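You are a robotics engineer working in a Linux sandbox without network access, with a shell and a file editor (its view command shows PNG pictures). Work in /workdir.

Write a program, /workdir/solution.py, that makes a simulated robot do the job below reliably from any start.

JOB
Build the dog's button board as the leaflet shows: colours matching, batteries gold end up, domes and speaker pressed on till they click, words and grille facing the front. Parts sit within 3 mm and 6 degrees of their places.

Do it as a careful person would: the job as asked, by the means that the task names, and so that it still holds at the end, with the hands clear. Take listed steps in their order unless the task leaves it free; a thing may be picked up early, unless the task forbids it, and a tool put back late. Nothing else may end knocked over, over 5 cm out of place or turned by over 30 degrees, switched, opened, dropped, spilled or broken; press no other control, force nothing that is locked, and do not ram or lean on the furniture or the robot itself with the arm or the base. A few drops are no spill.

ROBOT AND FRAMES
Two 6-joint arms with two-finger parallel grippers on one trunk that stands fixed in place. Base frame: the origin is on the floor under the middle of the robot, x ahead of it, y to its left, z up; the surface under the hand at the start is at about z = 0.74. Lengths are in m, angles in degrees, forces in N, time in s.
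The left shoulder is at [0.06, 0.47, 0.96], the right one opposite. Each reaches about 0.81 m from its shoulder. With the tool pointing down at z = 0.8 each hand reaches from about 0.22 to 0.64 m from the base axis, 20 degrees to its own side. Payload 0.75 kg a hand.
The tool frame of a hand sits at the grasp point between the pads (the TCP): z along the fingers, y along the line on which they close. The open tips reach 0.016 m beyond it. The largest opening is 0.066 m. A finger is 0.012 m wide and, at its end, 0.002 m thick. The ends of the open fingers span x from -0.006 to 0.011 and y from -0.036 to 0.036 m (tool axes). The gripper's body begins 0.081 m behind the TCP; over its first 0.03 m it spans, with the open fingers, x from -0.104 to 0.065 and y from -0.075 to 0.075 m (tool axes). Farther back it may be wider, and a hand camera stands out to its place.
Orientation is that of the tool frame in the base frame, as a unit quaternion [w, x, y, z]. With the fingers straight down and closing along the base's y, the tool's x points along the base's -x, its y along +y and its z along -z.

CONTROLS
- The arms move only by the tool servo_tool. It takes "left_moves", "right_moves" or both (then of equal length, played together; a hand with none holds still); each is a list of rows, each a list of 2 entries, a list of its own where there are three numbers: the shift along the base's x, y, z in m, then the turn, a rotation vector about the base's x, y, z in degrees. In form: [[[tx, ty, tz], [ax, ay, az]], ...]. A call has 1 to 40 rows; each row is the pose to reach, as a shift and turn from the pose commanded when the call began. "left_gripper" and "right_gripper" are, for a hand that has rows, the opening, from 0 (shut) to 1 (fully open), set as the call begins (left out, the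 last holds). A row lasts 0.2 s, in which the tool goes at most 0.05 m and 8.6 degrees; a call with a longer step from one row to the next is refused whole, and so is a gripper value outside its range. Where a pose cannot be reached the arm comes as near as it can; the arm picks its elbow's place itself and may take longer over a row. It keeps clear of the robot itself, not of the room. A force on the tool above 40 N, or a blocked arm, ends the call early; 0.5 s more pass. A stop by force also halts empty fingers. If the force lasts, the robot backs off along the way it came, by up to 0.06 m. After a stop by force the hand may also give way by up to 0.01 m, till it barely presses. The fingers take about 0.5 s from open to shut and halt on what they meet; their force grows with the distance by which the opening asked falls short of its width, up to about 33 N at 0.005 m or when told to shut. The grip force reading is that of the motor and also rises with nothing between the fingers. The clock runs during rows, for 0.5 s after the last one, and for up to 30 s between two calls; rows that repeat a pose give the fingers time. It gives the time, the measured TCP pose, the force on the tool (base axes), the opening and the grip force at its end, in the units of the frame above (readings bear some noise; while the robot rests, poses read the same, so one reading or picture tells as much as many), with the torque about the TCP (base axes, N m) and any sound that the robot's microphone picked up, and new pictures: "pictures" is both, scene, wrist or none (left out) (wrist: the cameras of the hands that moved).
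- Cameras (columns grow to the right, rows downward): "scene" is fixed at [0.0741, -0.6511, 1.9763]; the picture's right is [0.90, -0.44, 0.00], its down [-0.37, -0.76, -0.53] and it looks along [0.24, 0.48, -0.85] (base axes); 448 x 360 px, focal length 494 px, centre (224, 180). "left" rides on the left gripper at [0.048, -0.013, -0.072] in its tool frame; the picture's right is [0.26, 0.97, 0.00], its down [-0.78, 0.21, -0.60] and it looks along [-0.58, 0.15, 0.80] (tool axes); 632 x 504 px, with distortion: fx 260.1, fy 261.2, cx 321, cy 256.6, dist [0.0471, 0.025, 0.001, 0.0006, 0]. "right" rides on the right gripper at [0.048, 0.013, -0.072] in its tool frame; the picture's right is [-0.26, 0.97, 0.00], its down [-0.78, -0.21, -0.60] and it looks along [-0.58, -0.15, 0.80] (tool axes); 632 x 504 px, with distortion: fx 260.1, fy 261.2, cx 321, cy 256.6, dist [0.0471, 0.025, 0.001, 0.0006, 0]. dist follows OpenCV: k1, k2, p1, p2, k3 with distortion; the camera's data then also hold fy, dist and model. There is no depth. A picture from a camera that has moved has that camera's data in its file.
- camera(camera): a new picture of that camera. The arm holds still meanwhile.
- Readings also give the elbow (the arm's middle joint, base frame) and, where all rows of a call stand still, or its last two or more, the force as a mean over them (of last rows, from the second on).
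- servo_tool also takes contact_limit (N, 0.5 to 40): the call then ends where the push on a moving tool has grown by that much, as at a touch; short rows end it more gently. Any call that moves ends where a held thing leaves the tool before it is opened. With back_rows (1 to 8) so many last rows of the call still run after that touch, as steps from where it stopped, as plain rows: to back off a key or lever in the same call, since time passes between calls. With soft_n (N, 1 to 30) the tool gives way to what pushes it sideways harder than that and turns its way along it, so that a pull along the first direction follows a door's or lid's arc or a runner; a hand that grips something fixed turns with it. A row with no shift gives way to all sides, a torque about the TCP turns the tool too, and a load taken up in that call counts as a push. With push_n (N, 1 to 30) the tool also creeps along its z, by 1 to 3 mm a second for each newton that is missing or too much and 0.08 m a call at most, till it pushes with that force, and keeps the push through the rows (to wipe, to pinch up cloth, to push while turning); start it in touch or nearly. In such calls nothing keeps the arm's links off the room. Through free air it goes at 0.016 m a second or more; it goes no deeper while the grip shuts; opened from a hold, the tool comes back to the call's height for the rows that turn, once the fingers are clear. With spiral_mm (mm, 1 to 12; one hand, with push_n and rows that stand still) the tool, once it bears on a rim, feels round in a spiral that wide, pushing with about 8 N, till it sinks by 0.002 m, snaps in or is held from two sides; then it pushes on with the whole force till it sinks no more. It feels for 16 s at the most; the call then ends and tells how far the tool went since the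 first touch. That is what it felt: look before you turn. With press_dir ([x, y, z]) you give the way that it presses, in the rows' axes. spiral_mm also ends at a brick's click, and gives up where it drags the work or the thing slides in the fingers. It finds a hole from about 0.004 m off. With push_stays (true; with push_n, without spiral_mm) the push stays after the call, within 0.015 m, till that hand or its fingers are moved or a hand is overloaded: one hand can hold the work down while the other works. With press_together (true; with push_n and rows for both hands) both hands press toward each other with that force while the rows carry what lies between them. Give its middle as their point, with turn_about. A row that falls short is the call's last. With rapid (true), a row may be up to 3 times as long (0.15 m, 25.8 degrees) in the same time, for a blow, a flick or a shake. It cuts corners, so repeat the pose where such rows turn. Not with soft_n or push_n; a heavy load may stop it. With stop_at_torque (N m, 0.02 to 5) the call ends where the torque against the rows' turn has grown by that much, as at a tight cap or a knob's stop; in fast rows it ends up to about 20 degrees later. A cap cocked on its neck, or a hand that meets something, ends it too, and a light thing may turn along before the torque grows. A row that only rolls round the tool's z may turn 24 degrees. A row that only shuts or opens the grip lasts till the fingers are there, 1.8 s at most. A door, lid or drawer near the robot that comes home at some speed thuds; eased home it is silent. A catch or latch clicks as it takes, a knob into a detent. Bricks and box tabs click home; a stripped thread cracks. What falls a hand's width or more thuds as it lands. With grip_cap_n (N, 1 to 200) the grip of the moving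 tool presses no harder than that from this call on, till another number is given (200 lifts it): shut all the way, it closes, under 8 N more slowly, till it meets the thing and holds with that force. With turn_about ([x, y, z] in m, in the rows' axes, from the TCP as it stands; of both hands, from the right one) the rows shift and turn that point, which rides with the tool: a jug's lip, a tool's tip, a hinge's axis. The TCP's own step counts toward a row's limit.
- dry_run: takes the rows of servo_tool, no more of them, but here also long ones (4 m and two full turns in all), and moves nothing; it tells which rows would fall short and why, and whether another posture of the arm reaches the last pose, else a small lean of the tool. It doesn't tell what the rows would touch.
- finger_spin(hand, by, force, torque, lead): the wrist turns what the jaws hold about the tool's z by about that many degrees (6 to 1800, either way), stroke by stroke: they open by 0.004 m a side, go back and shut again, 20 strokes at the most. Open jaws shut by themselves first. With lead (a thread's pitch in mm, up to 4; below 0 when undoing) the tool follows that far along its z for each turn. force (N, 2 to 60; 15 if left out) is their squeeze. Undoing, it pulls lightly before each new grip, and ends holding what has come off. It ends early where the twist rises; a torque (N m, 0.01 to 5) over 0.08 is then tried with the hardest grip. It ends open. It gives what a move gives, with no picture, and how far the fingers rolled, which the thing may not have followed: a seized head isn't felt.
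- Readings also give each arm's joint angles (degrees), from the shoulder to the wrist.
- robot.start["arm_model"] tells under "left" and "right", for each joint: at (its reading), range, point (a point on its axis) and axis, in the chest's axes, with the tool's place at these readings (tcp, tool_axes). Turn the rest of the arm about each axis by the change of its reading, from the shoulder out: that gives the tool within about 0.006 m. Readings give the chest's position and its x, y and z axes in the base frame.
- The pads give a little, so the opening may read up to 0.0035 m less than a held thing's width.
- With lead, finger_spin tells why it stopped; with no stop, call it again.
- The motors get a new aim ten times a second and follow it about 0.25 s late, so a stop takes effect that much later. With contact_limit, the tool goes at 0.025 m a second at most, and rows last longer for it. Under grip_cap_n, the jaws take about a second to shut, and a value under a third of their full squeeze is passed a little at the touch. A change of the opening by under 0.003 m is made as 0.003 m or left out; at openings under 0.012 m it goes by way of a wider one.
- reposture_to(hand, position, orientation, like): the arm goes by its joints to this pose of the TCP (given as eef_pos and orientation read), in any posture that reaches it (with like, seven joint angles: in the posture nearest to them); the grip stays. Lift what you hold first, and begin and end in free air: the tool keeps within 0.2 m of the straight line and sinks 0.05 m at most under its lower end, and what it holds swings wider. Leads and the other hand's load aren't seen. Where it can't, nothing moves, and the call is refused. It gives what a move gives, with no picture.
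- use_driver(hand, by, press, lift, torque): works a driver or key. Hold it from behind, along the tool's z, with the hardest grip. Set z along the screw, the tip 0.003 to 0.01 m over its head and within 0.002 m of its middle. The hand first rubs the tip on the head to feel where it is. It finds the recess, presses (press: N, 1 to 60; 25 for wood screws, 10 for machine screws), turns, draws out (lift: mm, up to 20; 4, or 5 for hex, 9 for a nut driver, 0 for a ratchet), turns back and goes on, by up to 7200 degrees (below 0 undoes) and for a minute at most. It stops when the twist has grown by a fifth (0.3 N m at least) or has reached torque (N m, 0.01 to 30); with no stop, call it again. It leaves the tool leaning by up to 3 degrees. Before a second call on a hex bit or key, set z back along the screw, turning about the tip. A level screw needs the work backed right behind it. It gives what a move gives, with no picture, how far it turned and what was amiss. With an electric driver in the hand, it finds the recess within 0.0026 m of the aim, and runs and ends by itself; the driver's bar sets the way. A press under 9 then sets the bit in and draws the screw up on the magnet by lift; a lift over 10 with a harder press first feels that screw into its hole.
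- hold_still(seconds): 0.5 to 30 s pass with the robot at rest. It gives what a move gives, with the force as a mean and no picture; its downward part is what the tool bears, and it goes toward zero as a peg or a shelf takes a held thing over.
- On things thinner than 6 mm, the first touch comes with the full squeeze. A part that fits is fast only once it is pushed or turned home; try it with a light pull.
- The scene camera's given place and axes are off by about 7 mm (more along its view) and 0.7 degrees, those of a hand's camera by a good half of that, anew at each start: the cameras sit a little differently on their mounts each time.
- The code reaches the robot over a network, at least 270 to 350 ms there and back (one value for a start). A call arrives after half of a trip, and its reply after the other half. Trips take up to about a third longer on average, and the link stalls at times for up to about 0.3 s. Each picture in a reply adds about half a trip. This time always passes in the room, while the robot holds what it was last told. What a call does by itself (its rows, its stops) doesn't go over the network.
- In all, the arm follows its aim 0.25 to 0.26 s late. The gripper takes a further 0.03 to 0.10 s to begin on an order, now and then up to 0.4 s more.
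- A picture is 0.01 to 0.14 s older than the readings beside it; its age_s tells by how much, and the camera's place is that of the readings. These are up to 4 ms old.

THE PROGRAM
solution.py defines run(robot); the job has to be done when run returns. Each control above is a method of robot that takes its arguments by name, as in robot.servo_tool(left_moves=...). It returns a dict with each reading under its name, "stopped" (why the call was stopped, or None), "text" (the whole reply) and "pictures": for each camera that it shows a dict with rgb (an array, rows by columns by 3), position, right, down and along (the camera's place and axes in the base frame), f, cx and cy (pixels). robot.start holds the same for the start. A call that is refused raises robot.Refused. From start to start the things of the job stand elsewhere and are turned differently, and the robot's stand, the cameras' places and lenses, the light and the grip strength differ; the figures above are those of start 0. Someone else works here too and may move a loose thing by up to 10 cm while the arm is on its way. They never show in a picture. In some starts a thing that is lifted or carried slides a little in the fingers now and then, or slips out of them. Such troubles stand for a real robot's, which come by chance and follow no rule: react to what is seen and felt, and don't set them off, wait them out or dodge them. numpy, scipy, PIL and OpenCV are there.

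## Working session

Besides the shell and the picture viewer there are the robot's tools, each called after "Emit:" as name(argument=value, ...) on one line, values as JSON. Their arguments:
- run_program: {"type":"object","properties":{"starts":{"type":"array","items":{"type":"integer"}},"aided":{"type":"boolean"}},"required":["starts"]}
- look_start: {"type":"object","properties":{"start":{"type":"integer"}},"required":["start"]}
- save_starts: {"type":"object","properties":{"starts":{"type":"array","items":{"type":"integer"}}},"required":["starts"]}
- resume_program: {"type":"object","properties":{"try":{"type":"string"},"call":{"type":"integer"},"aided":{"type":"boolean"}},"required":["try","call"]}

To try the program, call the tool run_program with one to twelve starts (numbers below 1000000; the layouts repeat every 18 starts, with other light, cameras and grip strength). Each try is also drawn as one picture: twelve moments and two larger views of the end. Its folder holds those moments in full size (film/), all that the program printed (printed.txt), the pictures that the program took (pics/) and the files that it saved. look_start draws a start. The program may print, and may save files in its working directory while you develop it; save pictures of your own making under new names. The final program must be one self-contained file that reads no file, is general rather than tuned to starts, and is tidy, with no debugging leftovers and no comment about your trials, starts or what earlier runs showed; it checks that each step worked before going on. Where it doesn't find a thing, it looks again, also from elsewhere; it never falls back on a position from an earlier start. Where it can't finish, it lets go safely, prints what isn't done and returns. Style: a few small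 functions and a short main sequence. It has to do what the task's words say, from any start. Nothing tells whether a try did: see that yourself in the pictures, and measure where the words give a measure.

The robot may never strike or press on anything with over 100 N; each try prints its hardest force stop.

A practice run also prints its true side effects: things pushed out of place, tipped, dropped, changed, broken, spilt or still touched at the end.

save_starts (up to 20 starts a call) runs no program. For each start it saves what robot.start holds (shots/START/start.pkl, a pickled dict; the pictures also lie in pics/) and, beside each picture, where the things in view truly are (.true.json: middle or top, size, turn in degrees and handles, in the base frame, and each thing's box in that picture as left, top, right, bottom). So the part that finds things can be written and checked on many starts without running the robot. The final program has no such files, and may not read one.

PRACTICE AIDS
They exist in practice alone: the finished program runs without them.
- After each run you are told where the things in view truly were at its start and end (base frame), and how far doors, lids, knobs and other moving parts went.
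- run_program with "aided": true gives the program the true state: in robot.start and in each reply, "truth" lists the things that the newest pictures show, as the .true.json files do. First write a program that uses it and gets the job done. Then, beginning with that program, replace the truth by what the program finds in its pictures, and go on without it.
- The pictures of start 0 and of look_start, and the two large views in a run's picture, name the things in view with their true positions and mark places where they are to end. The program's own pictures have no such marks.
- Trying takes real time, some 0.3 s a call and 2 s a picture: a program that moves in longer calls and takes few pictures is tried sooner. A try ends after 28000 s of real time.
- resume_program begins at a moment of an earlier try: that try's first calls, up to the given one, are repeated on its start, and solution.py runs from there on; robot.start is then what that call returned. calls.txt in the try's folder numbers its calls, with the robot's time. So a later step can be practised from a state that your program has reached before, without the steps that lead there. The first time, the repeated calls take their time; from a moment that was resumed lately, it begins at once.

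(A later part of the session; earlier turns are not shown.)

```bash
cd /workdir && cat src/c_vision.py src/d_board.py src/e_things.py
```

```text
# ---------------------------------------------------------------- pictures

HUES = {"red": (357, 13), "orange": (22, 11), "yellow": (51, 13), "green": (135, 35),
        "blue": (214, 19), "purple": (272, 27), "gold": (37, 14)}       # middle, half width
COLOURS = list(HUES)[:6]


def fingers(opening):
    """Points of the two fingers in the tool frame."""
    sections = [(16, -3, 8, 3), (8, -6, 11, 5), (0, -9, 13, 8), (-10, -13, 16, 13),
                (-20, -18, 19, 18), (-32, -24, 22, 24), (-45, -30, 25, 28), (-60, -30, 25, 42)]
    finger = np.vstack([block((back, front), (opening / 2, opening / 2 + thick), (z, z), 14)
                        for z, back, front, thick in sections])
    return finger, finger * [1, -1, 1]


def tint(rgb, colour):
    """How strongly pixels show a colour."""
    if colour == "white":
        return rgb.min(-1)
    hue, saturation, value = np.moveaxis(cv2.cvtColor(rgb, cv2.COLOR_RGB2HSV), -1, 0)
    middle, width = HUES[colour]
    return saturation * value * np.clip((width + 2 - abs(wrap(hue - middle))) / 4, 0, 1)


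class Shot:
    """A picture from a hand camera, scaled so that the grey of the room reads 1."""

    def __init__(self, arm):
        arm.rest(pictures="wrist")
        picture = arm.reply["pictures"][arm.side]
        read = shift(*1000 * np.array(picture["position"]))
        read[:3, :3] = np.array([picture["right"], picture["down"], picture["along"]]).T
        self.arm, self.q, self.mount = arm, arm.q, inv(arm.forward(arm.q)) @ read
        arm.mounts.append(gap(np.eye(4), self.mount))
        self.focal = np.array([picture["f"], picture["fy"]])
        self.centre = np.array([picture["cx"], picture["cy"]])
        self.distortion = np.array(picture["dist"], float)
        self.rgb = picture["rgb"].astype(np.float32)
        self.pose, self.patches = self.placed(arm.errors), {}
        self.clear = np.zeros(self.rgb.shape[:2], np.uint8)
        self.clear[4:-4, 4:-4] = 1
        for finger in fingers(arm.opening + 2):
            self.blank(self.clear, apply(arm.tool(), finger))
        pixels = self.rgb[self.clear > 0][::7]
        grey = pixels[np.ptp(pixels, axis=1) < 0.2 * pixels.max(1)]
        self.rgb /= np.median(grey, axis=0)

    def placed(self, errors):
        """The camera's true pose, given the arm's errors."""
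        return self.arm.tool(self.q, errors) @ moved(self.mount, errors[6:12])

    def project(self, points, pose=None):
        pose = self.pose if pose is None else pose
        local = (points - pose[:3, 3]) @ pose[:3, :3]
        xy = local[..., :2] / np.maximum(local[..., 2:], 1.0)
        k1, k2, p1, p2, _ = self.distortion
        r2 = np.minimum((xy ** 2).sum(-1, keepdims=True), 4.0)
        near = np.clip(xy, -2, 2)
        return self.centre + self.focal * (
            xy * (1 + k1 * r2 + k2 * r2 ** 2) + 2 * near * (near @ [[p2], [p1]]) + r2 * [p2, p1])

    def rays(self, pixels):
        matrix = np.diag([*self.focal, 1.0])
        matrix[:2, 2] = self.centre
        xy = cv2.undistortPoints(np.reshape(pixels, (-1, 1, 2)).astype(float), matrix, self.distortion)
        return np.c_[xy[:, 0], np.ones(len(xy))] @ self.pose[:3, :3].T

    def ground(self, pixels, z):
        """Where the pixels' rays meet the level z."""
        rays, eye = self.rays(pixels), self.pose[:3, 3]
        return eye + rays * (z - eye[2]) / np.minimum(rays[:, 2:], -1e-3)

    def sample(self, pixels, image=None):
        pixels = pixels.astype(np.float32)
        return cv2.remap(self.rgb if image is None else image, pixels[..., 0], pixels[..., 1],
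                         cv2.INTER_LINEAR)

    def blank(self, mask, points):
        """Clear the silhouette of a convex body in a mask."""
        ahead = points[(points - self.pose[:3, 3]) @ self.pose[:3, 2] > 5]
        if len(ahead):
            cv2.fillConvexPoly(mask, cv2.convexHull(self.project(ahead).astype(np.int32)), 0)

    def without(self, points):
        """The same picture with a convex body left out."""
        shot = copy(self)
        shot.clear = self.clear.copy()
        self.blank(shot.clear, points)
        return shot

    def sees(self, points):
        return self.sample(self.project(points)[None], self.clear)[0] > 0

    def blobs(self, colour, z):
        """Middle, width, length and bearing, on the level z, of each patch of a colour or hole in it."""
        if colour not in self.patches:
            least = 1.35 if colour == "white" else 0.3 * self.rgb.max(-1) + 0.06
            mask = self.clear * (tint(self.rgb, colour) > least)
            self.patches[colour] = cv2.findContours(mask, cv2.RETR_LIST, cv2.CHAIN_APPROX_SIMPLE)[0]
        for contour in self.patches[colour]:
            if cv2.contourArea(contour) > 20:
                middle, (a, b), angle = cv2.minAreaRect(self.ground(contour, z)[:, :2].astype(np.float32))
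                yield np.array([*middle, z]), min(a, b), max(a, b), angle + 90 * (b > a)

    def outline(self, points):
        """Points spaced round the silhouette of a convex body, and their outward normals."""
        pixels = self.project(points)
        hull = cv2.convexHull(pixels.astype(np.float32), returnPoints=False)[:, 0]
        hull = np.r_[hull, hull[0]]
        length = np.r_[0, np.cumsum(norm(np.diff(pixels[hull], axis=0), axis=1))]
        along = np.linspace(0, length[-1], 56, endpoint=False)
        here, ahead = (np.column_stack([np.interp(along + d, length, c) for c in points[hull].T])
                       for d in (0.1, 0.6))
        tangents = self.project(ahead) - self.project(here)
        return here, tangents[:, ::-1] * [1, -1] / (norm(tangents, axis=1, keepdims=True) + 1e-9)

    def edges(self, points, normals, colour, reach):
        """Pixels near the points where a colour ends along the normals, and which were found."""
        steps = np.arange(-reach - 2, reach + 2.1, 0.5)
        pixels = self.project(points)
        lines = pixels[:, None] + steps[:, None] * normals[:, None]
        sideways = normals[:, None, ::-1] * [1, -1]
        level = tint(sum(self.sample(lines + k * sideways) for k in (-1, 0, 1)) / 3, colour)
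        drop = level[:, 2:-6] - level[:, 6:-2]
        ends = level[:, 8:] < 0.5 * level[:, :-8]
        if colour == "white":       # its faces may be lighter or darker than what is next to them
            drop, ends = abs(drop), np.maximum(level[:, 8:], level[:, :-8]) > 0.7
        best = np.clip((drop * ends).argmax(1), 1, drop.shape[1] - 2)
        before, peak, after = (drop[np.arange(len(best)), best + k] for k in (-1, 0, 1))
        offset = steps[4 + best] + 0.25 * (after - before) / np.maximum(2 * peak - before - after, 1e-6)
        found = (peak > 0.05) & (peak >= before) & (peak >= after) & ends[np.arange(len(best)), best]
        return pixels + offset[:, None] * normals, found


# ---------------------------------------------------------------- the board

TABLE, BOARD_TOP, SOCKET_FLOOR = 740.0, 758.0, 751.0
SOCKETS = np.array([[x, y, SOCKET_FLOOR - TABLE] for x in (18.0, -60.0) for y in (78.0, 0.0, -78.0)])
DISC = rings((22.1, 0))
BOARD = block((-105, 105), (-125, 125), (0, BOARD_TOP - TABLE), 125)
LEAFLET = apply(turn(Y, 32), block((0, 0), (-200, 200), (0, 290), 20))


def discs(shot):
    """Colour and middle of each patch that is sized like a socket's disc and has a dark rim."""
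    found = []
    for colour in COLOURS:
        for middle, narrow, wide, _ in shot.blobs(colour, SOCKET_FLOOR):
            rim = shot.sample(shot.project(middle + rings((33, 7)))[None])[0]
            if 32 < narrow and wide < 54 and np.mean(rim.max(1) < 0.75) > 0.8:
                found.append((colour, middle))
    return found


def spot_board(shot):
    """The board's pose and its sockets' colours, if the picture shows all six."""
    found = discs(shot)
    middles = np.array([middle for _, middle in found])
    for right, left in product(middles, repeat=2):
        yaw = wrap(bearing(left - right) - 90)
        if abs(norm(left - right) - 156) > 20 or abs(yaw) > 45:
            continue
        board = shift(*(left + right) / 2) @ turn(Z, yaw) @ shift(*-SOCKETS[1])
        distance = norm(apply(board, SOCKETS)[:, None] - middles, axis=2)
        colours = [found[k][0] for k in distance.argmin(1)]
        if distance.min(1).max() < 16 and len(set(colours)) == 6:
            return board, dict(zip(colours, SOCKETS))
    return None


def disc_pixel(shot, colour, middle):
    """The exact pixel of a disc's middle, or None if too little of its edge shows."""
    for reach in (5, 2):
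        points, normals = shot.outline(middle + DISC)
        pixels, found = shot.edges(points, normals, colour, reach)
        sight = shot.pose[:3, 3] - points
        at_rim = points + sight * (BOARD_TOP - SOCKET_FLOOR) / sight[:, 2:] - middle
        found &= (norm(at_rim[:, :2], axis=1) < 26.5) & shot.sees(points)
        if found.sum() < 34:
            return None
        middle = middle + solve(
            lambda v: ((shot.project(points + v) - pixels) * normals).sum(1)[found] / 0.4, [5, 5, 0])
    return shot.project(middle)


# ---------------------------------------------------------------- the parts

# Each part has its origin in the middle of its foot, z up its axis and x towards its back.
SOLIDS = {"base": rings((27, 0), (27, 16), (22.3, 21)),
          "battery": rings((7.75, 0), (7.75, 27)),
          "dome": rings((27, 0), (27, 18), (23, 22)),
          "speaker": block((-14, 14), (-45, 45), (0, 46), 14)}
BASE_BODY, COLLAR = rings((26.85, 0.5), (26.85, 15.5)), rings((22.3, 16), (22.3, 20.5))
GOLD_CAP, NUB = rings((7.6, 18), (7.6, 26)), rings((3.0, 26), (3.0, 27))
RADIUS = {"base": 25, "battery": 8, "dome": 25, "speaker": 17}
UPRIGHT, LYING, ON_END = np.eye(4), turn(Y, -90), turn(X, 90)
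SPEAKER_TOPS = [(UPRIGHT, 46, (28, 90)), (LYING, 28, (46, 90)), (ON_END, 90, (28, 46))]
WORDS = dict(zip(COLOURS, ("WALK", "TREAT", "PLAY", "YARD", "WATER", "BED")))


@dataclass(eq=False)
class Thing:
    kind: str
    colour: str
    pose: np.ndarray
    known: bool = False         # its word or grille has been seen
    clicked: bool = False
    fitted: bool = False        # it is home in its place on the board

    def __str__(self):
        return f"{self.colour} {self.kind}"

    @property
    def solid(self):
        return apply(self.pose, SOLIDS[self.kind])

    @property
    def middle(self):
        return apply(self.pose, SOLIDS[self.kind][:, 2].max() * np.array([0, 0, 0.5]))[0]

    @property
    def upright(self):
        return self.pose[2, 2] > 0.9

    @property
    def perched(self):
        return self.solid[:, 2].min() > SOCKET_FLOOR - 2

    @property
    def freedom(self):
        """How far a guess at its pose may be off; a battery may stand on the tray."""
        standing = self.kind != "speaker" and self.upright
        height, lean = (5, 6) if self.perched else (3 * (standing and self.kind == "battery"), 0)
        return np.array([6, 6, height, lean, lean, 10 * (not standing)])

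    def overlaps(self, other):
        near = norm((self.middle - other.middle)[:2]) < sum(RADIUS[t.kind] for t in (self, other)) - 1
        return near and (self.kind == other.kind or not (self.perched and other.fitted))

    def traces(self, shot, pose):
        """The edges that it should show at a pose: points, normals, and the colour that ends there."""
        eye = apply(inv(pose), shot.pose[:3, 3])[0]
        if self.kind == "dome":
            points, normals = shot.outline(apply(pose, SOLIDS["dome"]))
            own = apply(inv(pose), points)[:, 2] > (2 if self.fitted else -1)
            yield points[own], normals[own], self.colour
        elif self.kind == "base":
            body = np.maximum(BASE_BODY, [-99, -99, BOARD_TOP - SOCKET_FLOOR]) if self.fitted else BASE_BODY
            (outer, out), (inner, into) = shot.outline(apply(pose, body)), shot.outline(apply(pose, COLLAR))
            between = shot.project(outer)[:, None] - shot.project(inner)
            beyond, within = (between * into).sum(2).max(1) > 2.5, (between * out[:, None]).sum(2).min(0) > 2.5
            yield outer[beyond], out[beyond], self.colour
            yield inner[within], -into[within], self.colour
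        elif self.kind == "battery":
            points, normals = shot.outline(apply(pose, GOLD_CAP))
            own = apply(inv(pose), points)
            shown = (own[:, 2] > 19) | (own[:, :2] @ eye[:2] > -norm(eye))
            yield points[shown], normals[shown], "gold"
            from_above = eye[2] > 0.5 * norm(eye)
            if from_above:
                points, normals = shot.outline(apply(pose, NUB))
                yield points[::2], -normals[::2], "gold"
            if not self.fitted and (self.perched or not from_above):
                points, normals = shot.outline(apply(pose, SOLIDS["battery"]))
                bare = apply(inv(pose), points)[:, 2] < 16
                yield points[bare], normals[bare], "white"
        else:
            box = SOLIDS["speaker"]
            for axis in (X, Y, Z):
                side = np.clip(eye[axis], box[:, axis].min(), box[:, axis].max())
                if abs(eye[axis] - side) > 0.2 * norm(eye):
                    points, normals = shot.outline(apply(pose, box[box[:, axis] == side]))
                    high = points[:, 2] > apply(pose, box)[:, 2].min() + 12
                    yield points[high], normals[high], "white"


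def fit(thing, shots, spread, reach=6):
    """Move a thing's pose onto the edges in the pictures. Returns the share of them met in each."""
    start, shares = thing.pose, []
    for reach in (reach, 3, 2):
        seen, pose = [], thing.pose
        for shot in shots:
            parts = [(points, normals, *shot.edges(points, normals, colour, reach))
                     for points, normals, colour in thing.traces(shot, pose) if len(points)]
            points, normals, pixels, found = map(np.concatenate, zip(*parts))
            visible = shot.sees(points)
            if visible.sum() > min(len(points) / 2, 40):
                keep = found & visible
                seen.append((shot, apply(inv(pose), points[keep]), normals[keep], pixels[keep], visible.sum()))
        if sum(len(entry[1]) for entry in seen) < max(12, 0.3 * sum(entry[-1] for entry in seen)):
            return np.zeros(len(seen))

        def misses(pose):
            return [((shot.project(apply(pose, points)) - pixels) * normals).sum(1)
                    for shot, points, normals, pixels, _ in seen]

        thing.pose = moved(start, solve(lambda v: np.concatenate(misses(moved(start, v))) / (reach / 3), spread))
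        shares = [(abs(miss) < 1.2).sum() / entry[-1] for miss, entry in zip(misses(thing.pose), seen)]
    return np.array(shares)


def nearest(shots, thing):
    """The closest pictures that have a thing's place in view."""
    showing = [shot for shot in shots if shot.sees(thing.middle[None])[0]]
    return sorted(showing, key=lambda shot: norm(shot.pose[:3, 3] - thing.middle))[:9]


def colours_at(shots, points):
    """The colours of a set of points in each picture that shows them all."""
    return [shot.sample(shot.project(points)[None])[0] for shot in shots if shot.sees(points).all()]


def lying_battery(shots, cap):
    """Guesses at a battery that lies with its gold end here, the brightest body first."""
    guesses = [shift(*cap) @ turn(Z, yaw) @ LYING @ shift(z=-22) for yaw in range(0, 360, 20)]
    body = block((7, 7), (-3, 3), (3, 15), 3)
    whiteness = [np.sum([np.percentile(seen.min(1), 20) for seen in colours_at(shots, apply(pose, body))])
                 for pose in guesses]
    return [Thing("battery", "gold", guesses[k]) for k in np.argsort(whiteness)[:-4:-1]]


def resting(kind, way, x, y, yaw=0.0):
    """The pose of a part that rests on the table in this way, with its middle over x, y."""
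    points = apply(way, SOLIDS[kind])
    return shift(x, y, TABLE) @ turn(Z, yaw) @ shift(*-points[:, :2].mean(0), -points[:, 2].min()) @ way


def guesses(shots, floor):
    """Parts resting at the level of floor that the patches of colour in the pictures might be."""
    for shot, colour in product(shots, COLOURS):
        for middle, narrow, wide, _ in shot.blobs(colour, floor + 11):
            if 36 < narrow < 66 and 46 < wide < 85:
                yield from (Thing(kind, colour, shift(*middle[:2], floor)) for kind in ("dome", "base"))
    for shot, (way, height, size) in product(shots, SPEAKER_TOPS):
        for middle, *sides, yaw in shot.blobs("white", floor + height):
            if (abs(np.subtract(sides, size) - 6) < 10).all():
                yield Thing("speaker", "white", shift(z=floor - TABLE) @ resting("speaker", way, *middle[:2], yaw + 90))
    for shot in shots:
        for middle, narrow, wide, _ in shot.blobs("gold", floor + 25):
            if 5 < narrow < 20 and wide < 26:
                yield Thing("battery", "gold", shift(*middle[:2], floor))
    for shot in shots:
        for middle, narrow, wide, _ in shot.blobs("gold", floor + 9):
            if 5 < narrow < 18 and 11 < wide < 24:
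                yield from lying_battery(shots, middle - [0, 0, 1.3])


def top_matches(thing, shots):
    """Whether the top is as it should be: a dome's has its colour, a base's has not."""
    tops = colours_at(shots, apply(thing.pose, rings((17, 21))))
    coloured = [np.mean(tint(top[None], thing.colour) > 0.25 * top.max(1)) > 0.6 for top in tops]
    return thing.kind not in ("base", "dome") or (3 * sum(coloured) > len(tops)) == (thing.kind == "dome")


def wanted(thing, things):
    """Whether a thing could be one of the kit's parts that are not yet among the things."""
    alike = sum(str(other) == str(thing) for other in things)
    return alike < (6 if thing.kind == "battery" else 1) and not any(map(thing.overlaps, things))


def detect(shots, candidates, known):
    """The known things, and those of the candidates that at least two pictures agree on."""
    found, sure = [], list(known)
    for thing in candidates:
        if wanted(thing, known) and not any(map(thing.overlaps, sure)):
            near = nearest(shots, thing)
            shares = fit(thing, near, thing.freedom)
            if (shares > 0.55).sum() >= max(2, len(shares) / 2) and top_matches(thing, near):
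                found.append((shares.sum() / (len(shares) + 1), thing))
                sure += [thing] * bool(found[-1][0] > 0.62)
    things = list(known)
    for _, thing in sorted(found, key=lambda entry: -entry[0]):
        things += [thing] * wanted(thing, things)
    return things


def lettering(word):
    """A rough picture of a word, cut to its letters."""
    ink = cv2.putText(np.zeros((100, 400), np.uint8), word, (20, 75), cv2.FONT_HERSHEY_SIMPLEX, 2, 255, 9)
    x, y, width, height = cv2.boundingRect(ink)
    return ink[y:y + height, x:x + width].astype(np.float32)


def read_word(dome, shots):
    """Turn a dome's pose to suit the word on its top. Returns whether that could be read."""
    face = block((22, -22), (22, -22), (22, 22), 0.4)
    inside, inks = norm(face[:, :2], axis=1) < 21.5, []
    for shot in shots:
        eye = apply(inv(dome.pose), shot.pose[:3, 3])[0] - [0, 0, 22]
        if eye[2] > 0.35 * norm(eye) and shot.sees(apply(dome.pose, rings((19, 22)))).all():
            rgb = shot.sample(shot.project(apply(dome.pose, face))[None])[0]
            inks.append(norm(rgb - np.median(rgb[inside], axis=0), axis=1) * inside * eye[2] / (eye @ eye))
    if not inks:
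        return False
    ink = np.sum(inks, axis=0).reshape(111, 111).astype(np.float32)
    ink = np.clip(3 * ink / np.percentile(ink, 97) - 1, 0, 1)

    def turned(angle):
        return cv2.warpAffine(ink, cv2.getRotationMatrix2D((55, 55), -float(angle), 1), ink.shape)

    angle = max(np.arange(-90, 90, 0.5), key=lambda a: (np.diff(turned(a).sum(1)) ** 2).sum())
    level = turned(angle)
    rows = level.sum(1) > 0.25 * level.sum(1).max()
    word = level[rows][:, slice(*np.flatnonzero(level[rows].sum(0) > 2)[[0, -1]])]
    pattern = cv2.resize(lettering(WORDS[dome.colour]), word.shape[::-1], interpolation=cv2.INTER_AREA)
    ahead, reverse = (np.corrcoef(cv2.GaussianBlur(w, (0, 0), 1.5).ravel(), pattern.ravel())[0, 1]
                      for w in (word, word[::-1, ::-1].copy()))
    if max(ahead, reverse) < 0.3:
        return False
    dome.pose = dome.pose @ turn(Z, angle + 180 * (reverse > ahead))
    return True


def read_grille(speaker, shots):
    """Turn the speaker's pose to suit the grille, high on its front. Returns whether that was seen."""
    flips = shift(z=23) @ np.array([UPRIGHT, turn(X, 180), turn(Y, 180), turn(Z, 180)]) @ shift(z=-23)
    face = block((-14, -14), (-32, 32), (6, 40), 0.5)
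    for shot, pose in product(shots, speaker.pose @ flips):
        eye = apply(inv(pose), shot.pose[:3, 3])[0] - [-14, 0, 23]
        if -eye[0] > 0.3 * norm(eye) and shot.sees(apply(pose, face)).mean() > 0.9:
            light = shot.sample(shot.project(apply(pose, face))[None])[0].mean(1).reshape(129, 69)
            ripple = abs(light / cv2.blur(light, (1, 19)) - 1)
            low, middle, high = (np.median(ripple[:, k:k + 14].mean(1)) for k in (0, 27, 54))
            if min(middle, high) > max(0.03, 2 * low):
                speaker.pose = pose
                return True
    return False


def landmarks(shot, board, things, window):
    """Numbers and pixels of the sockets' discs, then of the things, that a picture shows well."""
    for colour, middle in discs(shot):
        if norm(middle - apply(board.pose, board.sockets[colour])[0]) < window:
            pixel = disc_pixel(shot, colour, middle)
            if pixel is not None:
                yield list(board.sockets).index(colour), pixel
    for number, thing in enumerate(things, len(SOCKETS)):
        thing = replace(thing)
        if shot.sees(thing.solid).all() and fit(thing, [shot], (6, 6, 0, 0, 0, 0)).sum() > 0.85:
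            yield number, shot.project(thing.middle)


def calibrate(arms, shots, board, things, window):
    """Find the arms' errors and the board's pose that make all the pictures agree."""
    seen = [(shot, list(landmarks(shot, board, things, window))) for shot in shots]
    seen = [(shot, *map(np.array, zip(*marks))) for shot, marks in seen if marks]
    middles = np.reshape([thing.middle for thing in things], (-1, 3))

    def misses(v):
        errors = dict(zip(arms, (v[6:24], v[24:42])))
        points = np.vstack([apply(moved(board.pose, v[:6]), SOCKETS),
                            middles + v[42:].reshape(-1, 3)])
        return np.concatenate([shot.project(points[numbers], shot.placed(errors[shot.arm])) - pixels
                               for shot, numbers, pixels in seen]).ravel() * 12 / window

    arm_spread = [0.7, 0.5, 0.4, 2.5, 2, 3] + [4, 4, 4, 0.3, 0.3, 0.3] + [2, 2, 2, 0.3, 0.3, 0]
    v = solve(misses, [20, 20, 0.3, 0, 0, 5] + 2 * arm_spread + len(things) * [10, 10, 0])
    board.pose, arms[0].errors, arms[1].errors = moved(board.pose, v[:6]), v[6:24], v[24:42]
    for shot in shots:
        shot.pose = shot.placed(shot.arm.errors)
```

```bash
cd /workdir && cat tmp/off.py tmp/ov.py tmp/lp.py; ls runs; cat src/x5.py; cat runs/018_start10/dbg.txt 2>/dev/null | tail -60
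```

```text
import sys,pickle,glob,time
exec(''.join(open(f).read() for f in sorted(glob.glob('src/[a-i]_*.py'))))
np.set_printoptions(precision=1,suppress=True,linewidth=200)
class Fake: pass
Arm.rest=lambda *a,**k:None
def readlog(run):
    LOG,extra=pickle.load(open(glob.glob(f'runs/{run}/log.pkl')[0],'rb'));return LOG,extra
def shot_at(LOG,arms,k):
    n,kw,o=LOG[k];o=dict(o);o['pictures']={c:{**p,'rgb':p['rgb'] if p['rgb'].ndim==3 else cv2.imdecode(p['rgb'],1)} for c,p in o['pictures'].items()}
    a=[a for a in arms if a.side+'_moves' in kw][0];a.read(o);s=Shot(a);s.k=k;s.truth=o.get('truth');s.opening=a.opening;return s
def load(run):
    LOG,extra=readlog(run)
    r=Fake();r.start=LOG[0][2];arms=[Arm(r,s) for s in('left','right')]
    return LOG,extra,arms,[shot_at(LOG,arms,k) for k in range(1,len(LOG)) if LOG[k][2].get('pictures')]
def bench_at(run,k):
    LOG,extra=readlog(run);st=[s for s in extra['states'] if s['k']<=k][-1]
    b=Bench.__new__(Bench);b.arms=[Arm.__new__(Arm) for a in st['arms']]
    for a,d in zip(b.arms,st['arms']): a.__dict__=d
    b.things=[Thing(**t) for t in st['things']];b.board=Board(st['board'],st['sockets']);b.leaflet=st['leaflet'];b.heights=extra['heights'];b.bare=extra['bare']
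    b.board.parts=sorted([t for t in b.things if t.fitted],key=lambda t:list(SOLIDS).index(t.kind));b.busy=set()
    return LOG,b
def commands(LOG,arms):
    cmd={'left':None,'right':None}
    for k,(n,kw,o) in enumerate(LOG[1:],1):
        if n=='reposture_to':
            P=shift(*1000*np.array(kw['position']));P[:3,:3]=Rotation.from_quat(np.roll(kw['orientation'],-1)).as_matrix();cmd[kw['hand']]=P
        for a in arms:
            if a.side+'_moves' in kw or kw.get('hand')==a.side:
                if n=='servo_tool':
                    if o['stopped'] or 'push_n' in kw: cmd[a.side]=None
                    if cmd[a.side] is not None:
                        r=kw[a.side+'_moves'][-1];cmd[a.side]=moved(cmd[a.side],np.r_[np.array(r[0])*1000,r[1]])
                q0=a.q;a.read(o);yield k,n,kw,o,a,cmd[a.side],q0
def show(s,scale=110): return np.clip(s.rgb*scale,0,255).astype(np.uint8)[:,:,::-1].copy()
def dots(im,px,col,f=1):
    for u in np.reshape(px,(-1,2)): cv2.circle(im,tuple(((u+.5)*f*16-8).astype(int)),12,col,-1,cv2.LINE_AA,4)
def sheet(ims,cols,name='tmp/a.png',f=1):
    h=max(i.shape[0] for i in ims);w=max(i.shape[1] for i in ims);o=np.zeros(((len(ims)+cols-1)//cols*h,cols*w,3),np.uint8)
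    for k,i in enumerate(ims): o[k//cols*h:k//cols*h+i.shape[0],k%cols*w:k%cols*w+i.shape[1]]=i
    cv2.imwrite(name,cv2.resize(o,None,fx=f,fy=f,interpolation=cv2.INTER_AREA) if f!=1 else o)
def cached(n):
    A,S,board,sockets,T=pickle.load(open(f'tmp/S{n}.pkl','rb'))
    arms=[Arm.__new__(Arm) for a in A];shots=[Shot.__new__(Shot) for s in S]
    for a,d in zip(arms,A): a.__dict__=d
    for s,d in zip(shots,S): s.__dict__=d;s.arm=arms[s.arm];s.patches={};s.rgb=s.rgb.astype(np.float32)
    return arms,shots,board,sockets,T
def crop(s,P,r,f=3,scale=110):
    u=s.project(np.array(P,float));M=np.array([[f,0,f*(r-u[0])],[0,f,f*(r-u[1])]],float)
    return cv2.warpAffine(show(s,scale),M,(int(2*r*f),int(2*r*f)),flags=cv2.INTER_CUBIC),(lambda px:(px-u+r)*f)
def dot(im,px,col):
    for u in np.reshape(px,(-1,2)): cv2.circle(im,tuple((u*16).astype(int)),14,col,-1,cv2.LINE_AA,4)
# ov.py run k[:thing-filter] ... : overlay of the state's things on pictures (refit thing nearest to image centre)
exec(open('tmp/off.py').read())
def overlay(s,things,f=1):
    im=cv2.resize(show(s),None,fx=f,fy=f,interpolation=cv2.INTER_CUBIC)
    for t in things:
        for p,n,c in t.traces(s,t.pose):
            if len(p):
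                px,fo=s.edges(p,n,c,3);v=s.sees(p)
                dots(im,s.project(p)[v],(0,255,0),f);dots(im,px[v&fo],(255,0,255),f)
    cv2.putText(im,str(s.k),(3,16),0,.6,(0,255,255),2)
    return im
# lp.py run scale cols [crop x0,y0,x1,y1] idx...
import pickle,glob,sys,cv2,numpy as np
LOG,_=pickle.load(open(glob.glob(f'runs/{sys.argv[1]}/log.pkl')[0],'rb'))
f=float(sys.argv[2]);cols=int(sys.argv[3]);a=sys.argv[4:];box=(0,0,632,504)
if ',' in a[0]: box=list(map(int,a.pop(0).split(',')))
ims=[]
for k in map(int,a):
    for p in LOG[k][2]['pictures'].values():
        rgb=p['rgb'] if p['rgb'].ndim==3 else cv2.imdecode(p['rgb'],1)
        im=cv2.resize(rgb[box[1]:box[3],box[0]:box[2],::-1],None,fx=f,fy=f,interpolation=cv2.INTER_CUBIC if f>1 else cv2.INTER_AREA);cv2.putText(im,str(k),(3,16),0,.6,(0,255,255),2);ims.append(im)
h,w=ims[0].shape[:2];o=np.zeros(((len(ims)+cols-1)//cols*h,cols*w,3),np.uint8)
for k,i in enumerate(ims): o[k//cols*h:k//cols*h+h,k%cols*w:k%cols*w+w]=i
cv2.imwrite('tmp/a.png',o)
002_start0
003_start0
003_start11
003_start13
003_start3
004_start0
005_start0
006_start0
007_start0
008_start0
008_start7
009_start0
009_start1
009_start10
009_start17
009_start9
010_start0
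010_start10
010_start12
010_start13
010_start2
010_start4
010_start7
011_start7
012_start1
012_start7
013_start1
014_start1
015_start1
016_start1
017_start1
017_start7
018_start0
018_start10
018_start2
018_start7
019_start1
def _run(robot):
    b=Bench(robot);b.board=Board(np.eye(4),{});rng=np.random.default_rng(0);R={};b.things=[];a=b.arms[0]
    cases=[(440,210,-33,0),(445,55,-47,0),(520,210,-30,0),(520,60,-40,15),(520,130,-40,0),(440,130,0,30),(470,150,-30,-10),(460,100,-60,25),(455,0,-50,12),(520,140,70,-30),(530,80,-100,40),(590,165,-90,20)]
    V={'B':((30,24,18,12,7,3,0),4,6,.6,2,4),'C':((32,27,22,17,12,7,2,-3),5,8,.6,2,0),'D':((32,27,22,17,12,7,2,-3),1e9,8,.6,2,0),'E':((26,22,18,14,10,6,2,-2),3,6,.5,2,0),'F':((32,27,22,17,12,7,2,-3),5,8,.35,1,0)}
    for name,(H,sr,st,g,skip,land) in V.items():
        M=[]
        for x,y,az,tilt in cases:
            P=shift(x+rng.normal()*3,y+rng.normal()*3,800)@downward(az,tilt)
            if not a.joints(P)[2]>38: continue
            Rz=turn(Z,a.heading(P[:3,3]))[:3,:3]
            line=lambda h:a.raised(shift(*Rz[:,1]*h/st)@P,h,-h/sr)
            a.move(shift(420+rng.normal()*40,250+rng.normal()*60,900)@downward(-30,0),a.raised(line(H[0]+8),15),line(H[0]+8),step=40);a.rest()
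            trim=np.zeros(3);m=[]
            for i,G in enumerate([line(h) for h in H]+[shift(z=-land)@P]*(land>0)):
                a.settle(a.joints(a.raised(shift(*trim)@G,0)));e=(G-a.tool())[:3,3];m.append(-Rz.T@e)
                if i>=skip: trim+=(g if i>skip else .9)*e
            dbg(name,a.q[2].round(),*m);M.append(m)
        M=np.array(M);_print(name,len(M),'mean',M[:,-1].mean(0).round(2).tolist(),'rms',*[np.sqrt((M[:,k]**2).mean(0)).round(2).tolist() for k in(-3,-2,-1)])
    word True 0.0
    creep 685 [-0.8  0.3  0.5] [-0.9  0.3 -0.8] [-0.9  0.1  0.1] [-1.4 -0.1 -0.9] rot [-0.1  0.4 -0.1] Fz 3.0 open 66.0
    fit 688 orange dome [87.] [ 0.3  0.7 -0.9  1.1  0.5  0. ]
    word True 1.0
    fit 690 board [64.] [ 0.7 -0.2  0.9  0.   0.  -0.6]
    fit 690 orange dome [47.] [ 0. -0. -0. -0.  0.  0.]
    fit 690 orange dome [87.] [ 0.3 -0.9 -0.1 -0.6 -1.8  0. ]
    word True 0.0
    creep 696 [-2.5  0.2 -1.2] [ 0.4 -0.8  1.7] [ 0.1 -0.3 -1.8] [-0.6  1.3 -2. ] [-0.2  0.4  1.3] [2.  0.7 3.7] rot [ 0.1 -0.1  0.1] Fz 3.7 open 52.4
    push 697 6 went [ 1.7 -0.  -2.3] [ 0.4 -0.2  0.1] z 791.7 Fz 8.6 dt 2.9 
      heard 699 snap
    SPIRAL 699 10 went [-1.9 -0.6 -0.2] [ 0.8 -0.5 -0.1] z 791.6 Fz -0.5 dt 14.0 d): it sank and bears again, or is held from two sid
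    fit 707 board [82. 76.] [ 0.5 -0.3  0.4  0.   0.   0.2]
    fit 707 orange dome [100.  97.] [ 0.   1.1  0.8 -0.4 -0.3 -0. ]
    word True 1.0
    verify 707 [ 0.   1.1  0.8 -0.4 -0.3  1. ] 
   => fitted True clicked True
## 707 purple dome right (582,-184) az37 t10 J3 55 -> (458,-50) az39 t10 J3 62 FINAL 1.8 lean 0.0 cpu 130
    fit 709 purple dome [79.] [ 0.6 -0.1  0.   0.   0.   0. ]
    word True 0.0
    creep 714 [-1.3 -0.3  0.8] [-0.9  0.4 -1.2] [-0.3  0.7 -0. ] [-1.2 -1.1 -0.8] rot [-0.4  0.4 -0.1] Fz 2.2 open 66.0
    fit 717 purple dome [96.] [ 0.9  0.7 -0.7 -0.2 -0.5  0. ]
    word True 0.0
    fit 719 board [91.] [-0.8  0.5  1.   0.   0.   0.2]
    fit 719 purple dome [79.] [-0. -0. -0.  0.  0.  0.]
    creep 725 [-1.9  0.8 -1.1] [ 0.7 -0.6  1.6] [-0.1 -1.5 -0.4] [-0.2  0.9 -0.7] [-0.1  0.3  0. ] [-0.6  0.2  0.9] rot [-0.1  0.4 -0.1] Fz 1.4 open 52.6
    push 726 6 went [ 2.4  0.  -1.1] [ 0.3 -0.5 -0. ] z 790.8 Fz 8.3 dt 2.8 
    push 728 15 went [-0.2  0.1  0. ] [ 1.7 -1.6  0.1] z 790.8 Fz 15.5 dt 2.9 
      heard 730 snap
    push 730 21 went [-0.8  0.1 -1.8] [ 2.2 -2.4 -0. ] z 789.0 Fz 21.6 dt 2.8 
    fit 738 board [94. 96.] [ 1.5  1.   0.4  0.   0.  -0.5]
    fit 738 purple dome [89. 94.] [ 0.5 -0.8  0.6 -2.5  0.  -0. ]
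    word True 0.0
    verify 738 [ 0.5 -0.8  0.6 -2.5  0.  -0. ] 
   => fitted True clicked True
    fit 740 white speaker [68.] [ 0.8 -0.4  0.   0.   0.  -0.7]
    grille 740 False [-1.  0.  0.] [0. 0. 1.]
    fit 742 white speaker [95.] [-1.2  1.9  0.   0.   0.   0.1]
    grille 742 True [ 1. -0.  0.] [0. 0. 1.]
## 742 white speaker left (338,-152) az-91 t40 J3 51 -> (594,64) az-91 t40 J3 44 FINAL 8.3 lean 10.0 cpu 132
    fit 745 white speaker [63.] [ 1.9 -3.8  0.   0.   0.   0.5]
    creep 750 [-2.2  0.7 -1.4] [-0.6 -0.3 -0.2] [-0.6 -0.5 -0.2] [-0.2 -0.6  0.1] rot [ 0.7  0.1 -0. ] Fz 3.1 open 41.8
    fit 753 white speaker [78.] [-0.  -1.4  0.7 -0.6 -0.4 -0.5]
    fit 755 board [82.] [-0.7 -0.9 -0.2  0.   0.   0.3]
    fit 755 white speaker [47.] [-0.  0. -0. -0.  0.  0.]
    fit 755 white speaker [81.] [-0.3  1.7  0.6 -0.8  0.3 -0.1]
    creep 761 [-2.5  0.3 -2.6] [-0.9 -0.4 -1. ] [1.5 0.  1.7] [-0.3  0.2 -1.2] [ 0.1 -0.2  1. ] [0.9 0.5 2. ] rot [ 0.1 -0.3 -0.1] Fz 1.9 open 27.2
    push 762 6 went [ 0.   1.  -2.4] [-0.1  0.2  0.2] z 793.7 Fz 8.0 dt 2.8 
    creep 765 [0.4 0.6 0.6] [-0.1  0.6  0.8] rot [-0.1 -0.   0.2] Fz -1.4 open 27.2
    fit 772 board [24. 83.] [ 1.2  0.3 -0.7  0.   0.   0.2]
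    fit 772 white speaker [86. 98.] [-2.2  1.   1.2  1.1 -0.3  0.8]
    verify 772 [-2.2  1.   1.2  1.1 -0.3  0.8] 
    creep 777 [-1.4  0.4  0.9] [-0.4  0.1 -0. ] [0.3 0.1 1. ] [1.7 0.2 2.8] rot [-0.1 -0.2  0. ] Fz 2.1 open 0.0
    push 778 18 went [ 0.2  0.4 -0.7] [-2.3 -2.6  0.1] z 814.4 Fz 17.2 dt 2.8 
      heard 780 snap
    push 780 24 went [-1.5 -0.1 -1.3] [-3.1 -3.7  0.2] z 813.1 Fz 22.4 dt 2.9 
    fit 786 board [83.] [ 0.2 -0.3 -0.2  0.   0.   0. ]
    fit 786 white speaker [92. 67.] [ 0.4 -0.2 -1.7 -0.1 -1.3  0.1]
    verify 786 [ 0.4 -0.2 -1.7 -0.1 -1.3  0.1] 
   => fitted True clicked True
```

```bash
cd /workdir && cat src/x4.py; grep -n "##\|!!" runs/018_start0/dbg.txt | cut -c1-200 | head -70; echo; grep -n "##\|!!" runs/018_start2/dbg.txt | cut -c1-220 | head -50
```

```text
def _rep(a,q):
    pose=a.forward(q);quaternion = np.roll(Rotation.from_matrix(pose[:3, :3]).as_quat(), 1)
    a.read(a.robot.reposture_to(hand=a.side, position=list(pose[:3, 3] / 1000), orientation=list(quaternion),like=list(a.reply[a.side + "_joint angles"])));a.command=pose
def _run(robot):
    b=Bench(robot);a=b.arms[0];b.board=Board(np.eye(4),{});rng=np.random.default_rng(0);R={}
    cases=[(440,210,-33,0),(440,55,-47,0),(520,210,-30,0),(520,60,-40,15),(520,60,-40,10),(440,130,0,30),(470,150,-30,-10),(460,100,-60,25),(530,130,-35,0),(500,210,20,20)]
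    f=lambda v:' '.join(f'{x:5.2f}' for x in v)
    for name in 'FG':
        for x,y,az,tilt in cases:
            P=shift(x+rng.normal()*4,y+rng.normal()*4,795)@downward(az,tilt)
            if not a.joints(shift(z=26)@P)[2]>33: continue
            a.trim=np.zeros(6);a.move(shift(420+rng.normal()*40,250+rng.normal()*60,900)@downward(-30,0),shift(z=45)@raised(a,P,0),raised(a,P,32),step=40);a.rest()
            dbg(name,a.joints(P),'per step',f(a.joints(shift(z=-6)@P)-a.joints(P)))
            for i,h in enumerate((22,16,10,4,-2)):
                G=shift(z=h)@P;q=a.joints(G)+[0,-0.15,0,0,0,0];t0=a.reply['clock']
                if name=='F': _rep(a,q)
                else:
                    C=a.forward(q);a.send([moved(a.command,gap(a.command,C)/2)@turn(Z,1.5),C@turn(Z,-1.5),C,C])
                g=gap(G,a.tool());g[:3]=turn(Z,-a.q[0])[:3,:3]@g[:3];dbg('  ',f(q-a.q),'|',f(g[:3]),'|',round(a.reply['clock']-t0,1))
    b.things=[]
2:## 74 blue base left (649,314) az30 t50 J3 74 -> (529,-81) az-50 t50 J3 49 FINAL 4.9 lean 0.0 cpu 60
16:## 104 purple base left (555,337) az60 t35 J3 81 -> (454,-83) az-60 t35 J3 53 FINAL 3.1 lean 0.0 cpu 61
30:## 133 yellow base left (407,180) az-60 t30 J3 118 -> (532,-8) az-50 t30 J3 50 FINAL 2.8 lean 0.0 cpu 62
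45:## 164 orange base left (379,379) az60 t15 J3 127 -> (451,-6) az-49 t15 J3 54 FINAL 2.2 lean 0.0 cpu 63
60:## 195 red base left (524,163) az-40 t15 J3 78 -> (527,74) az-40 t15 J3 56 FINAL 2.0 lean 0.0 cpu 64
74:## 224 green base left (534,253) az-30 t0 J3 73 -> (452,71) az-50 t0 J3 56 FINAL 1.7 lean 0.0 cpu 65
87:## 253 gold battery right (363,-190) az40 t0 J3 106 -> (452,-81) az50 t0 J3 60 FINAL 1.7 lean 0.0 cpu 68
101:## 285 gold battery left (468,167) az-40 t0 J3 77 -> (452,71) az-50 t0 J3 56 FINAL 1.7 lean 0.0 cpu 71
115:## 315 gold battery left (337,264) az-40 t15 J3 133 -> (528,74) az-40 t15 J3 55 FINAL 1.9 lean 0.0 cpu 74
129:## 346 gold battery left (418,263) az-30 t15 J3 118 -> (450,-4) az-50 t15 J3 55 FINAL 1.9 lean 0.0 cpu 75
143:## 377 gold battery left (457,245) az-40 t25 J3 115 -> (527,-3) az-50 t25 J3 45 FINAL 2.7 lean 0.0 cpu 76
157:## 406 gold battery right (318,44) az60 t10 J3 65 -> (528,-83) az40 t10 J3 49 FINAL 1.8 lean 0.0 cpu 77
171:## 438 red dome right (426,-307) az32 t0 J3 109 -> (342,-170) az50 t0 J3 106 stage 8.1 lean 0.0 cpu 79
183:## 461 red dome left (337,-167) az-70 t40 J3 52 -> (530,79) az-100 t40 J3 57 FINAL 3.4 lean 0.0 cpu 80
203:## 493 green dome right (522,-319) az82 t25 J3 94 -> (450,70) az60 t25 J3 44 FINAL 3.2 lean 0.0 cpu 81
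221:## 525 yellow dome right (625,-312) az6 t25 J3 79 -> (526,-7) az30 t25 J3 48 FINAL 2.4 lean 0.0 cpu 82
238:## 554 blue dome right (424,-188) az42 t10 J3 102 -> (529,-82) az30 t10 J3 48 FINAL 1.8 lean 0.0 cpu 83
255:## 583 orange dome right (509,-197) az35 t10 J3 83 -> (453,-3) az50 t10 J3 48 FINAL 1.8 lean 0.0 cpu 84
273:## 614 orange dome right (453,-3) az46 t14 J3 55 -> (454,-4) az51 t15 J3 57 FINAL 1.9 lean 0.0 cpu 85
299:## 663 orange dome right (454,-3) az48 t11 J3 49 -> (453,-2) az50 t10 J3 47 FINAL 1.8 lean 0.0 cpu 87
309:## 680 orange dome left (454,-3) az-51 t13 J3 49 -> (453,-2) az-50 t15 J3 55 FINAL 1.8 lean 0.0 cpu 87
319:## 696 orange dome right (454,-4) az49 t14 J3 55 -> (453,-3) az50 t15 J3 57 FINAL 1.8 lean 0.0 cpu 88
329:## 712 orange dome right (454,-4) az48 t13 J3 54 -> (452,-4) az50 t15 J3 57 FINAL 1.8 lean 0.0 cpu 88
339:## 728 orange dome left (454,-4) az-51 t13 J3 51 -> (452,-2) az-50 t15 J3 55 FINAL 1.8 lean 0.0 cpu 89
349:## 744 orange dome left (454,-4) az-51 t13 J3 50 -> (453,-3) az-50 t15 J3 54 FINAL 1.8 lean 0.0 cpu 89
359:## 761 orange dome right (454,-3) az48 t14 J3 56 -> (453,-4) az50 t15 J3 57 FINAL 1.9 lean 0.0 cpu 90
369:## 778 orange dome left (455,-4) az-50 t12 J3 47 -> (453,-3) az-50 t15 J3 54 FINAL 2.0 lean 0.0 cpu 90
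397:## 827 orange dome left (454,-4) az-48 t13 J3 50 -> (453,-2) az-50 t15 J3 54 FINAL 1.8 lean 0.0 cpu 91
407:## 843 orange dome left (454,-4) az-50 t14 J3 52 -> (453,-3) az-50 t15 J3 54 FINAL 1.8 lean 0.0 cpu 92
417:## 860 orange dome right (456,-2) az48 t11 J3 48 -> (455,-3) az50 t15 J3 56 FINAL 2.2 lean 0.0 cpu 92
445:## 910 orange dome left (455,-4) az-48 t15 J3 53 -> (453,-2) az-50 t20 J3 62 FINAL 1.9 lean 0.0 cpu 94
461:!! 945 the orange dome is not where it was put ['fit_all:1368', 'advance:1345', 'transfer:1338', 'verify:1279']
463:## 957 orange dome right (458,-8) az85 t8 J3 54 -> (454,-4) az80 t15 J3 53 FINAL 2.4 lean 0.0 cpu 97
491:## 1007 orange dome right (456,-5) az50 t13 J3 54 -> (454,-4) az50 t15 J3 57 FINAL 1.8 lean 0.0 cpu 98
501:## 1023 orange dome right (456,-5) az49 t14 J3 55 -> (454,-4) az50 t15 J3 57 FINAL 1.8 lean 0.0 cpu 98
511:## 1039 orange dome right (454,-5) az49 t15 J3 57 -> (454,-4) az50 t15 J3 57 FINAL 1.9 lean 0.0 cpu 99
521:## 1056 orange dome right (456,-4) az48 t14 J3 55 -> (455,-4) az50 t15 J3 57 FINAL 1.8 lean 0.0 cpu 99
531:!! 1073 Not done: not every dome could be fitted ['run:1387', 'fit_all:1379']

2:## 74 blue base left (753,375) az-30 t45 J3 49 -> (507,14) az-61 t45 J3 78 FINAL 4.2 lean 0.0 cpu 62
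16:## 104 purple base left (388,405) az-10 t10 J3 132 -> (431,8) az-51 t10 J3 57 FINAL 1.8 lean 0.0 cpu 63
31:## 135 yellow base left (398,285) az-30 t10 J3 121 -> (512,84) az-40 t10 J3 56 FINAL 1.8 lean 0.0 cpu 64
45:## 164 red base left (584,271) az-20 t5 J3 64 -> (513,161) az-40 t5 J3 69 FINAL 1.7 lean 0.0 cpu 64
59:## 193 orange base left (588,359) az-20 t0 J3 65 -> (435,82) az-50 t0 J3 65 FINAL 1.7 lean 0.0 cpu 65
73:## 222 green base left (487,265) az-30 t0 J3 89 -> (436,160) az-40 t0 J3 84 FINAL 1.7 lean 0.0 cpu 66
87:## 251 gold battery right (373,-197) az40 t10 J3 113 -> (434,6) az50 t10 J3 50 FINAL 1.7 lean 0.0 cpu 70
101:## 281 gold battery right (312,-239) az10 t25 J3 137 -> (508,3) az39 t25 J3 52 FINAL 2.6 lean 0.0 cpu 73
114:## 310 gold battery left (309,315) az-40 t0 J3 133 -> (435,82) az-51 t0 J3 65 FINAL 1.7 lean 0.0 cpu 75
127:## 340 gold battery left (306,144) az-60 t0 J3 106 -> (514,160) az-40 t0 J3 60 FINAL 1.7 lean 0.0 cpu 76
129:!! 342 the gold battery is not where it was ['fit_all:1368', 'advance:1345', 'transfer:1323', 'pick:1185']
131:## 353 gold battery left (297,77) az-60 t0 J3 93 -> (437,160) az-41 t0 J3 84 FINAL 1.7 lean 0.0 cpu 81
146:## 384 gold battery left (551,432) az-10 t0 J3 83 -> (514,160) az-41 t0 J3 60 FINAL 1.7 lean 0.0 cpu 83
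160:## 413 gold battery left (312,209) az-50 t10 J3 126 -> (512,83) az-40 t10 J3 55 FINAL 1.8 lean 0.0 cpu 84
174:## 444 green dome right (530,-193) az-68 t0 J3 63 -> (338,-229) az30 t0 J3 116 stage 9.7 lean 0.0 cpu 87
188:## 468 green dome right (345,-231) az170 t50 J3 83 -> (430,155) az60 t50 J3 48 FINAL 4.7 lean 0.0 cpu 89
203:!! 496 a place is out of reach ['fit_all:1368', 'advance:1345', 'transfer:1337', 'let_go:1265', 'move:235']
204:## 498 green dome left (436,160) az-41 t-0 J3 84 -> (436,160) az-41 t0 J3 84 FINAL 1.7 lean 0.0 cpu 92
205:!! 498 there is no clear way to a place ['fit_all:1368', 'advance:1345', 'transfer:1323', 'pick:1182', 'go:1081', 'park:1075', 'route:853']
206:## 500 green dome left (436,158) az-61 t-5 J3 78 -> (436,158) az-61 t-5 J3 78 FINAL 1.8 lean 0.0 cpu 93
207:!! 500 there is no clear way to a place ['fit_all:1368', 'advance:1345', 'transfer:1323', 'pick:1182', 'go:1081', 'park:1075', 'route:853']
208:## 502 green dome left (437,160) az-21 t-5 J3 78 -> (437,160) az-21 t-5 J3 78 FINAL 1.8 lean 0.0 cpu 95
209:!! 502 there is no clear way to a place ['fit_all:1368', 'advance:1345', 'transfer:1323', 'pick:1182', 'go:1081', 'park:1075', 'route:853']
210:## 504 green dome left (434,159) az-81 t-0 J3 84 -> (434,159) az-81 t0 J3 84 FINAL 1.9 lean 0.0 cpu 97
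211:!! 504 there is no clear way to a place ['fit_all:1368', 'advance:1345', 'transfer:1323', 'pick:1182', 'go:1081', 'park:1075', 'route:853']
212:## 506 green dome left (436,162) az-1 t-0 J3 84 -> (437,161) az-1 t0 J3 84 FINAL 1.9 lean 0.0 cpu 99
213:!! 506 there is no clear way to a place ['fit_all:1368', 'advance:1345', 'transfer:1323', 'pick:1182', 'go:1081', 'park:1075', 'route:853']
214:## 508 green dome left (433,158) az-101 t-5 J3 81 -> (433,158) az-101 t-5 J3 81 FINAL 2.0 lean 0.0 cpu 101
215:!! 508 there is no clear way to a place ['fit_all:1368', 'advance:1345', 'transfer:1323', 'pick:1182', 'go:1081', 'park:1075', 'route:853']
216:## 510 green dome left (437,163) az19 t-5 J3 81 -> (437,162) az19 t-5 J3 81 FINAL 2.1 lean 0.0 cpu 103
217:!! 510 there is no clear way to a place ['fit_all:1368', 'advance:1345', 'transfer:1323', 'pick:1182', 'go:1081', 'park:1075', 'route:853']
218:## 512 green dome left (432,163) az-51 t20 J3 104 -> (433,163) az-51 t20 J3 104 FINAL 2.1 lean 0.0 cpu 105
219:!! 512 there is no clear way to a place ['fit_all:1368', 'advance:1345', 'transfer:1323', 'pick:1182', 'go:1081', 'park:1075', 'route:853']
220:## 514 green dome left (432,159) az-121 t-0 J3 84 -> (433,159) az-121 t0 J3 84 FINAL 2.2 lean 0.0 cpu 107
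221:!! 514 there is no clear way to a place ['fit_all:1368', 'advance:1345', 'transfer:1323', 'pick:1182', 'go:1081', 'park:1075', 'route:853']
222:## 516 green dome left (436,163) az39 t0 J3 84 -> (436,163) az39 t0 J3 84 FINAL 2.2 lean 0.0 cpu 109
223:!! 516 there is no clear way to a place ['fit_all:1368', 'advance:1345', 'transfer:1323', 'pick:1182', 'go:1081', 'park:1075', 'route:853']
224:## 518 green dome left (432,162) az-21 t20 J3 104 -> (432,162) az-21 t20 J3 104 FINAL 2.3 lean 0.0 cpu 111
225:!! 518 there is no clear way to a place ['fit_all:1368', 'advance:1345', 'transfer:1323', 'pick:1182', 'go:1081', 'park:1075', 'route:853']
226:## 520 green dome left (431,159) az-141 t-5 J3 86 -> (431,159) az-141 t-5 J3 86 FINAL 2.3 lean 0.0 cpu 113
227:!! 520 there is no clear way to a place ['fit_all:1368', 'advance:1345', 'transfer:1323', 'pick:1182', 'go:1081', 'park:1075', 'route:853']
228:## 522 green dome left (436,165) az59 t-5 J3 85 -> (436,164) az59 t-5 J3 85 FINAL 2.3 lean 0.0 cpu 115
229:!! 522 there is no clear way to a place ['fit_all:1368', 'advance:1345', 'transfer:1323', 'pick:1182', 'go:1081', 'park:1075', 'route:853']
230:## 524 green dome left (436,154) az-71 t-25 J3 53 -> (437,154) az-71 t-25 J3 53 FINAL 2.4 lean 0.0 cpu 117
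231:!! 524 there is no clear way to a place ['fit_all:1368', 'advance:1345', 'transfer:1323', 'pick:1182', 'go:1081', 'park:1075', 'route:853']
232:## 526 green dome left (441,160) az-11 t-25 J3 52 -> (442,160) az-11 t-25 J3 52 FINAL 2.4 lean 0.0 cpu 119
233:!! 526 there is no clear way to a place ['fit_all:1368', 'advance:1345', 'transfer:1323', 'pick:1182', 'go:1081', 'park:1075', 'route:853']
234:## 528 green dome left (431,161) az-161 t0 J3 85 -> (432,160) az-161 t0 J3 85 FINAL 2.4 lean 0.0 cpu 120
235:!! 528 there is no clear way to a place ['fit_all:1368', 'advance:1345', 'transfer:1323', 'pick:1182', 'go:1081', 'park:1075', 'route:853']
236:## 530 green dome left (434,164) az79 t0 J3 85 -> (435,164) az79 t0 J3 85 FINAL 2.5 lean 0.0 cpu 122
```

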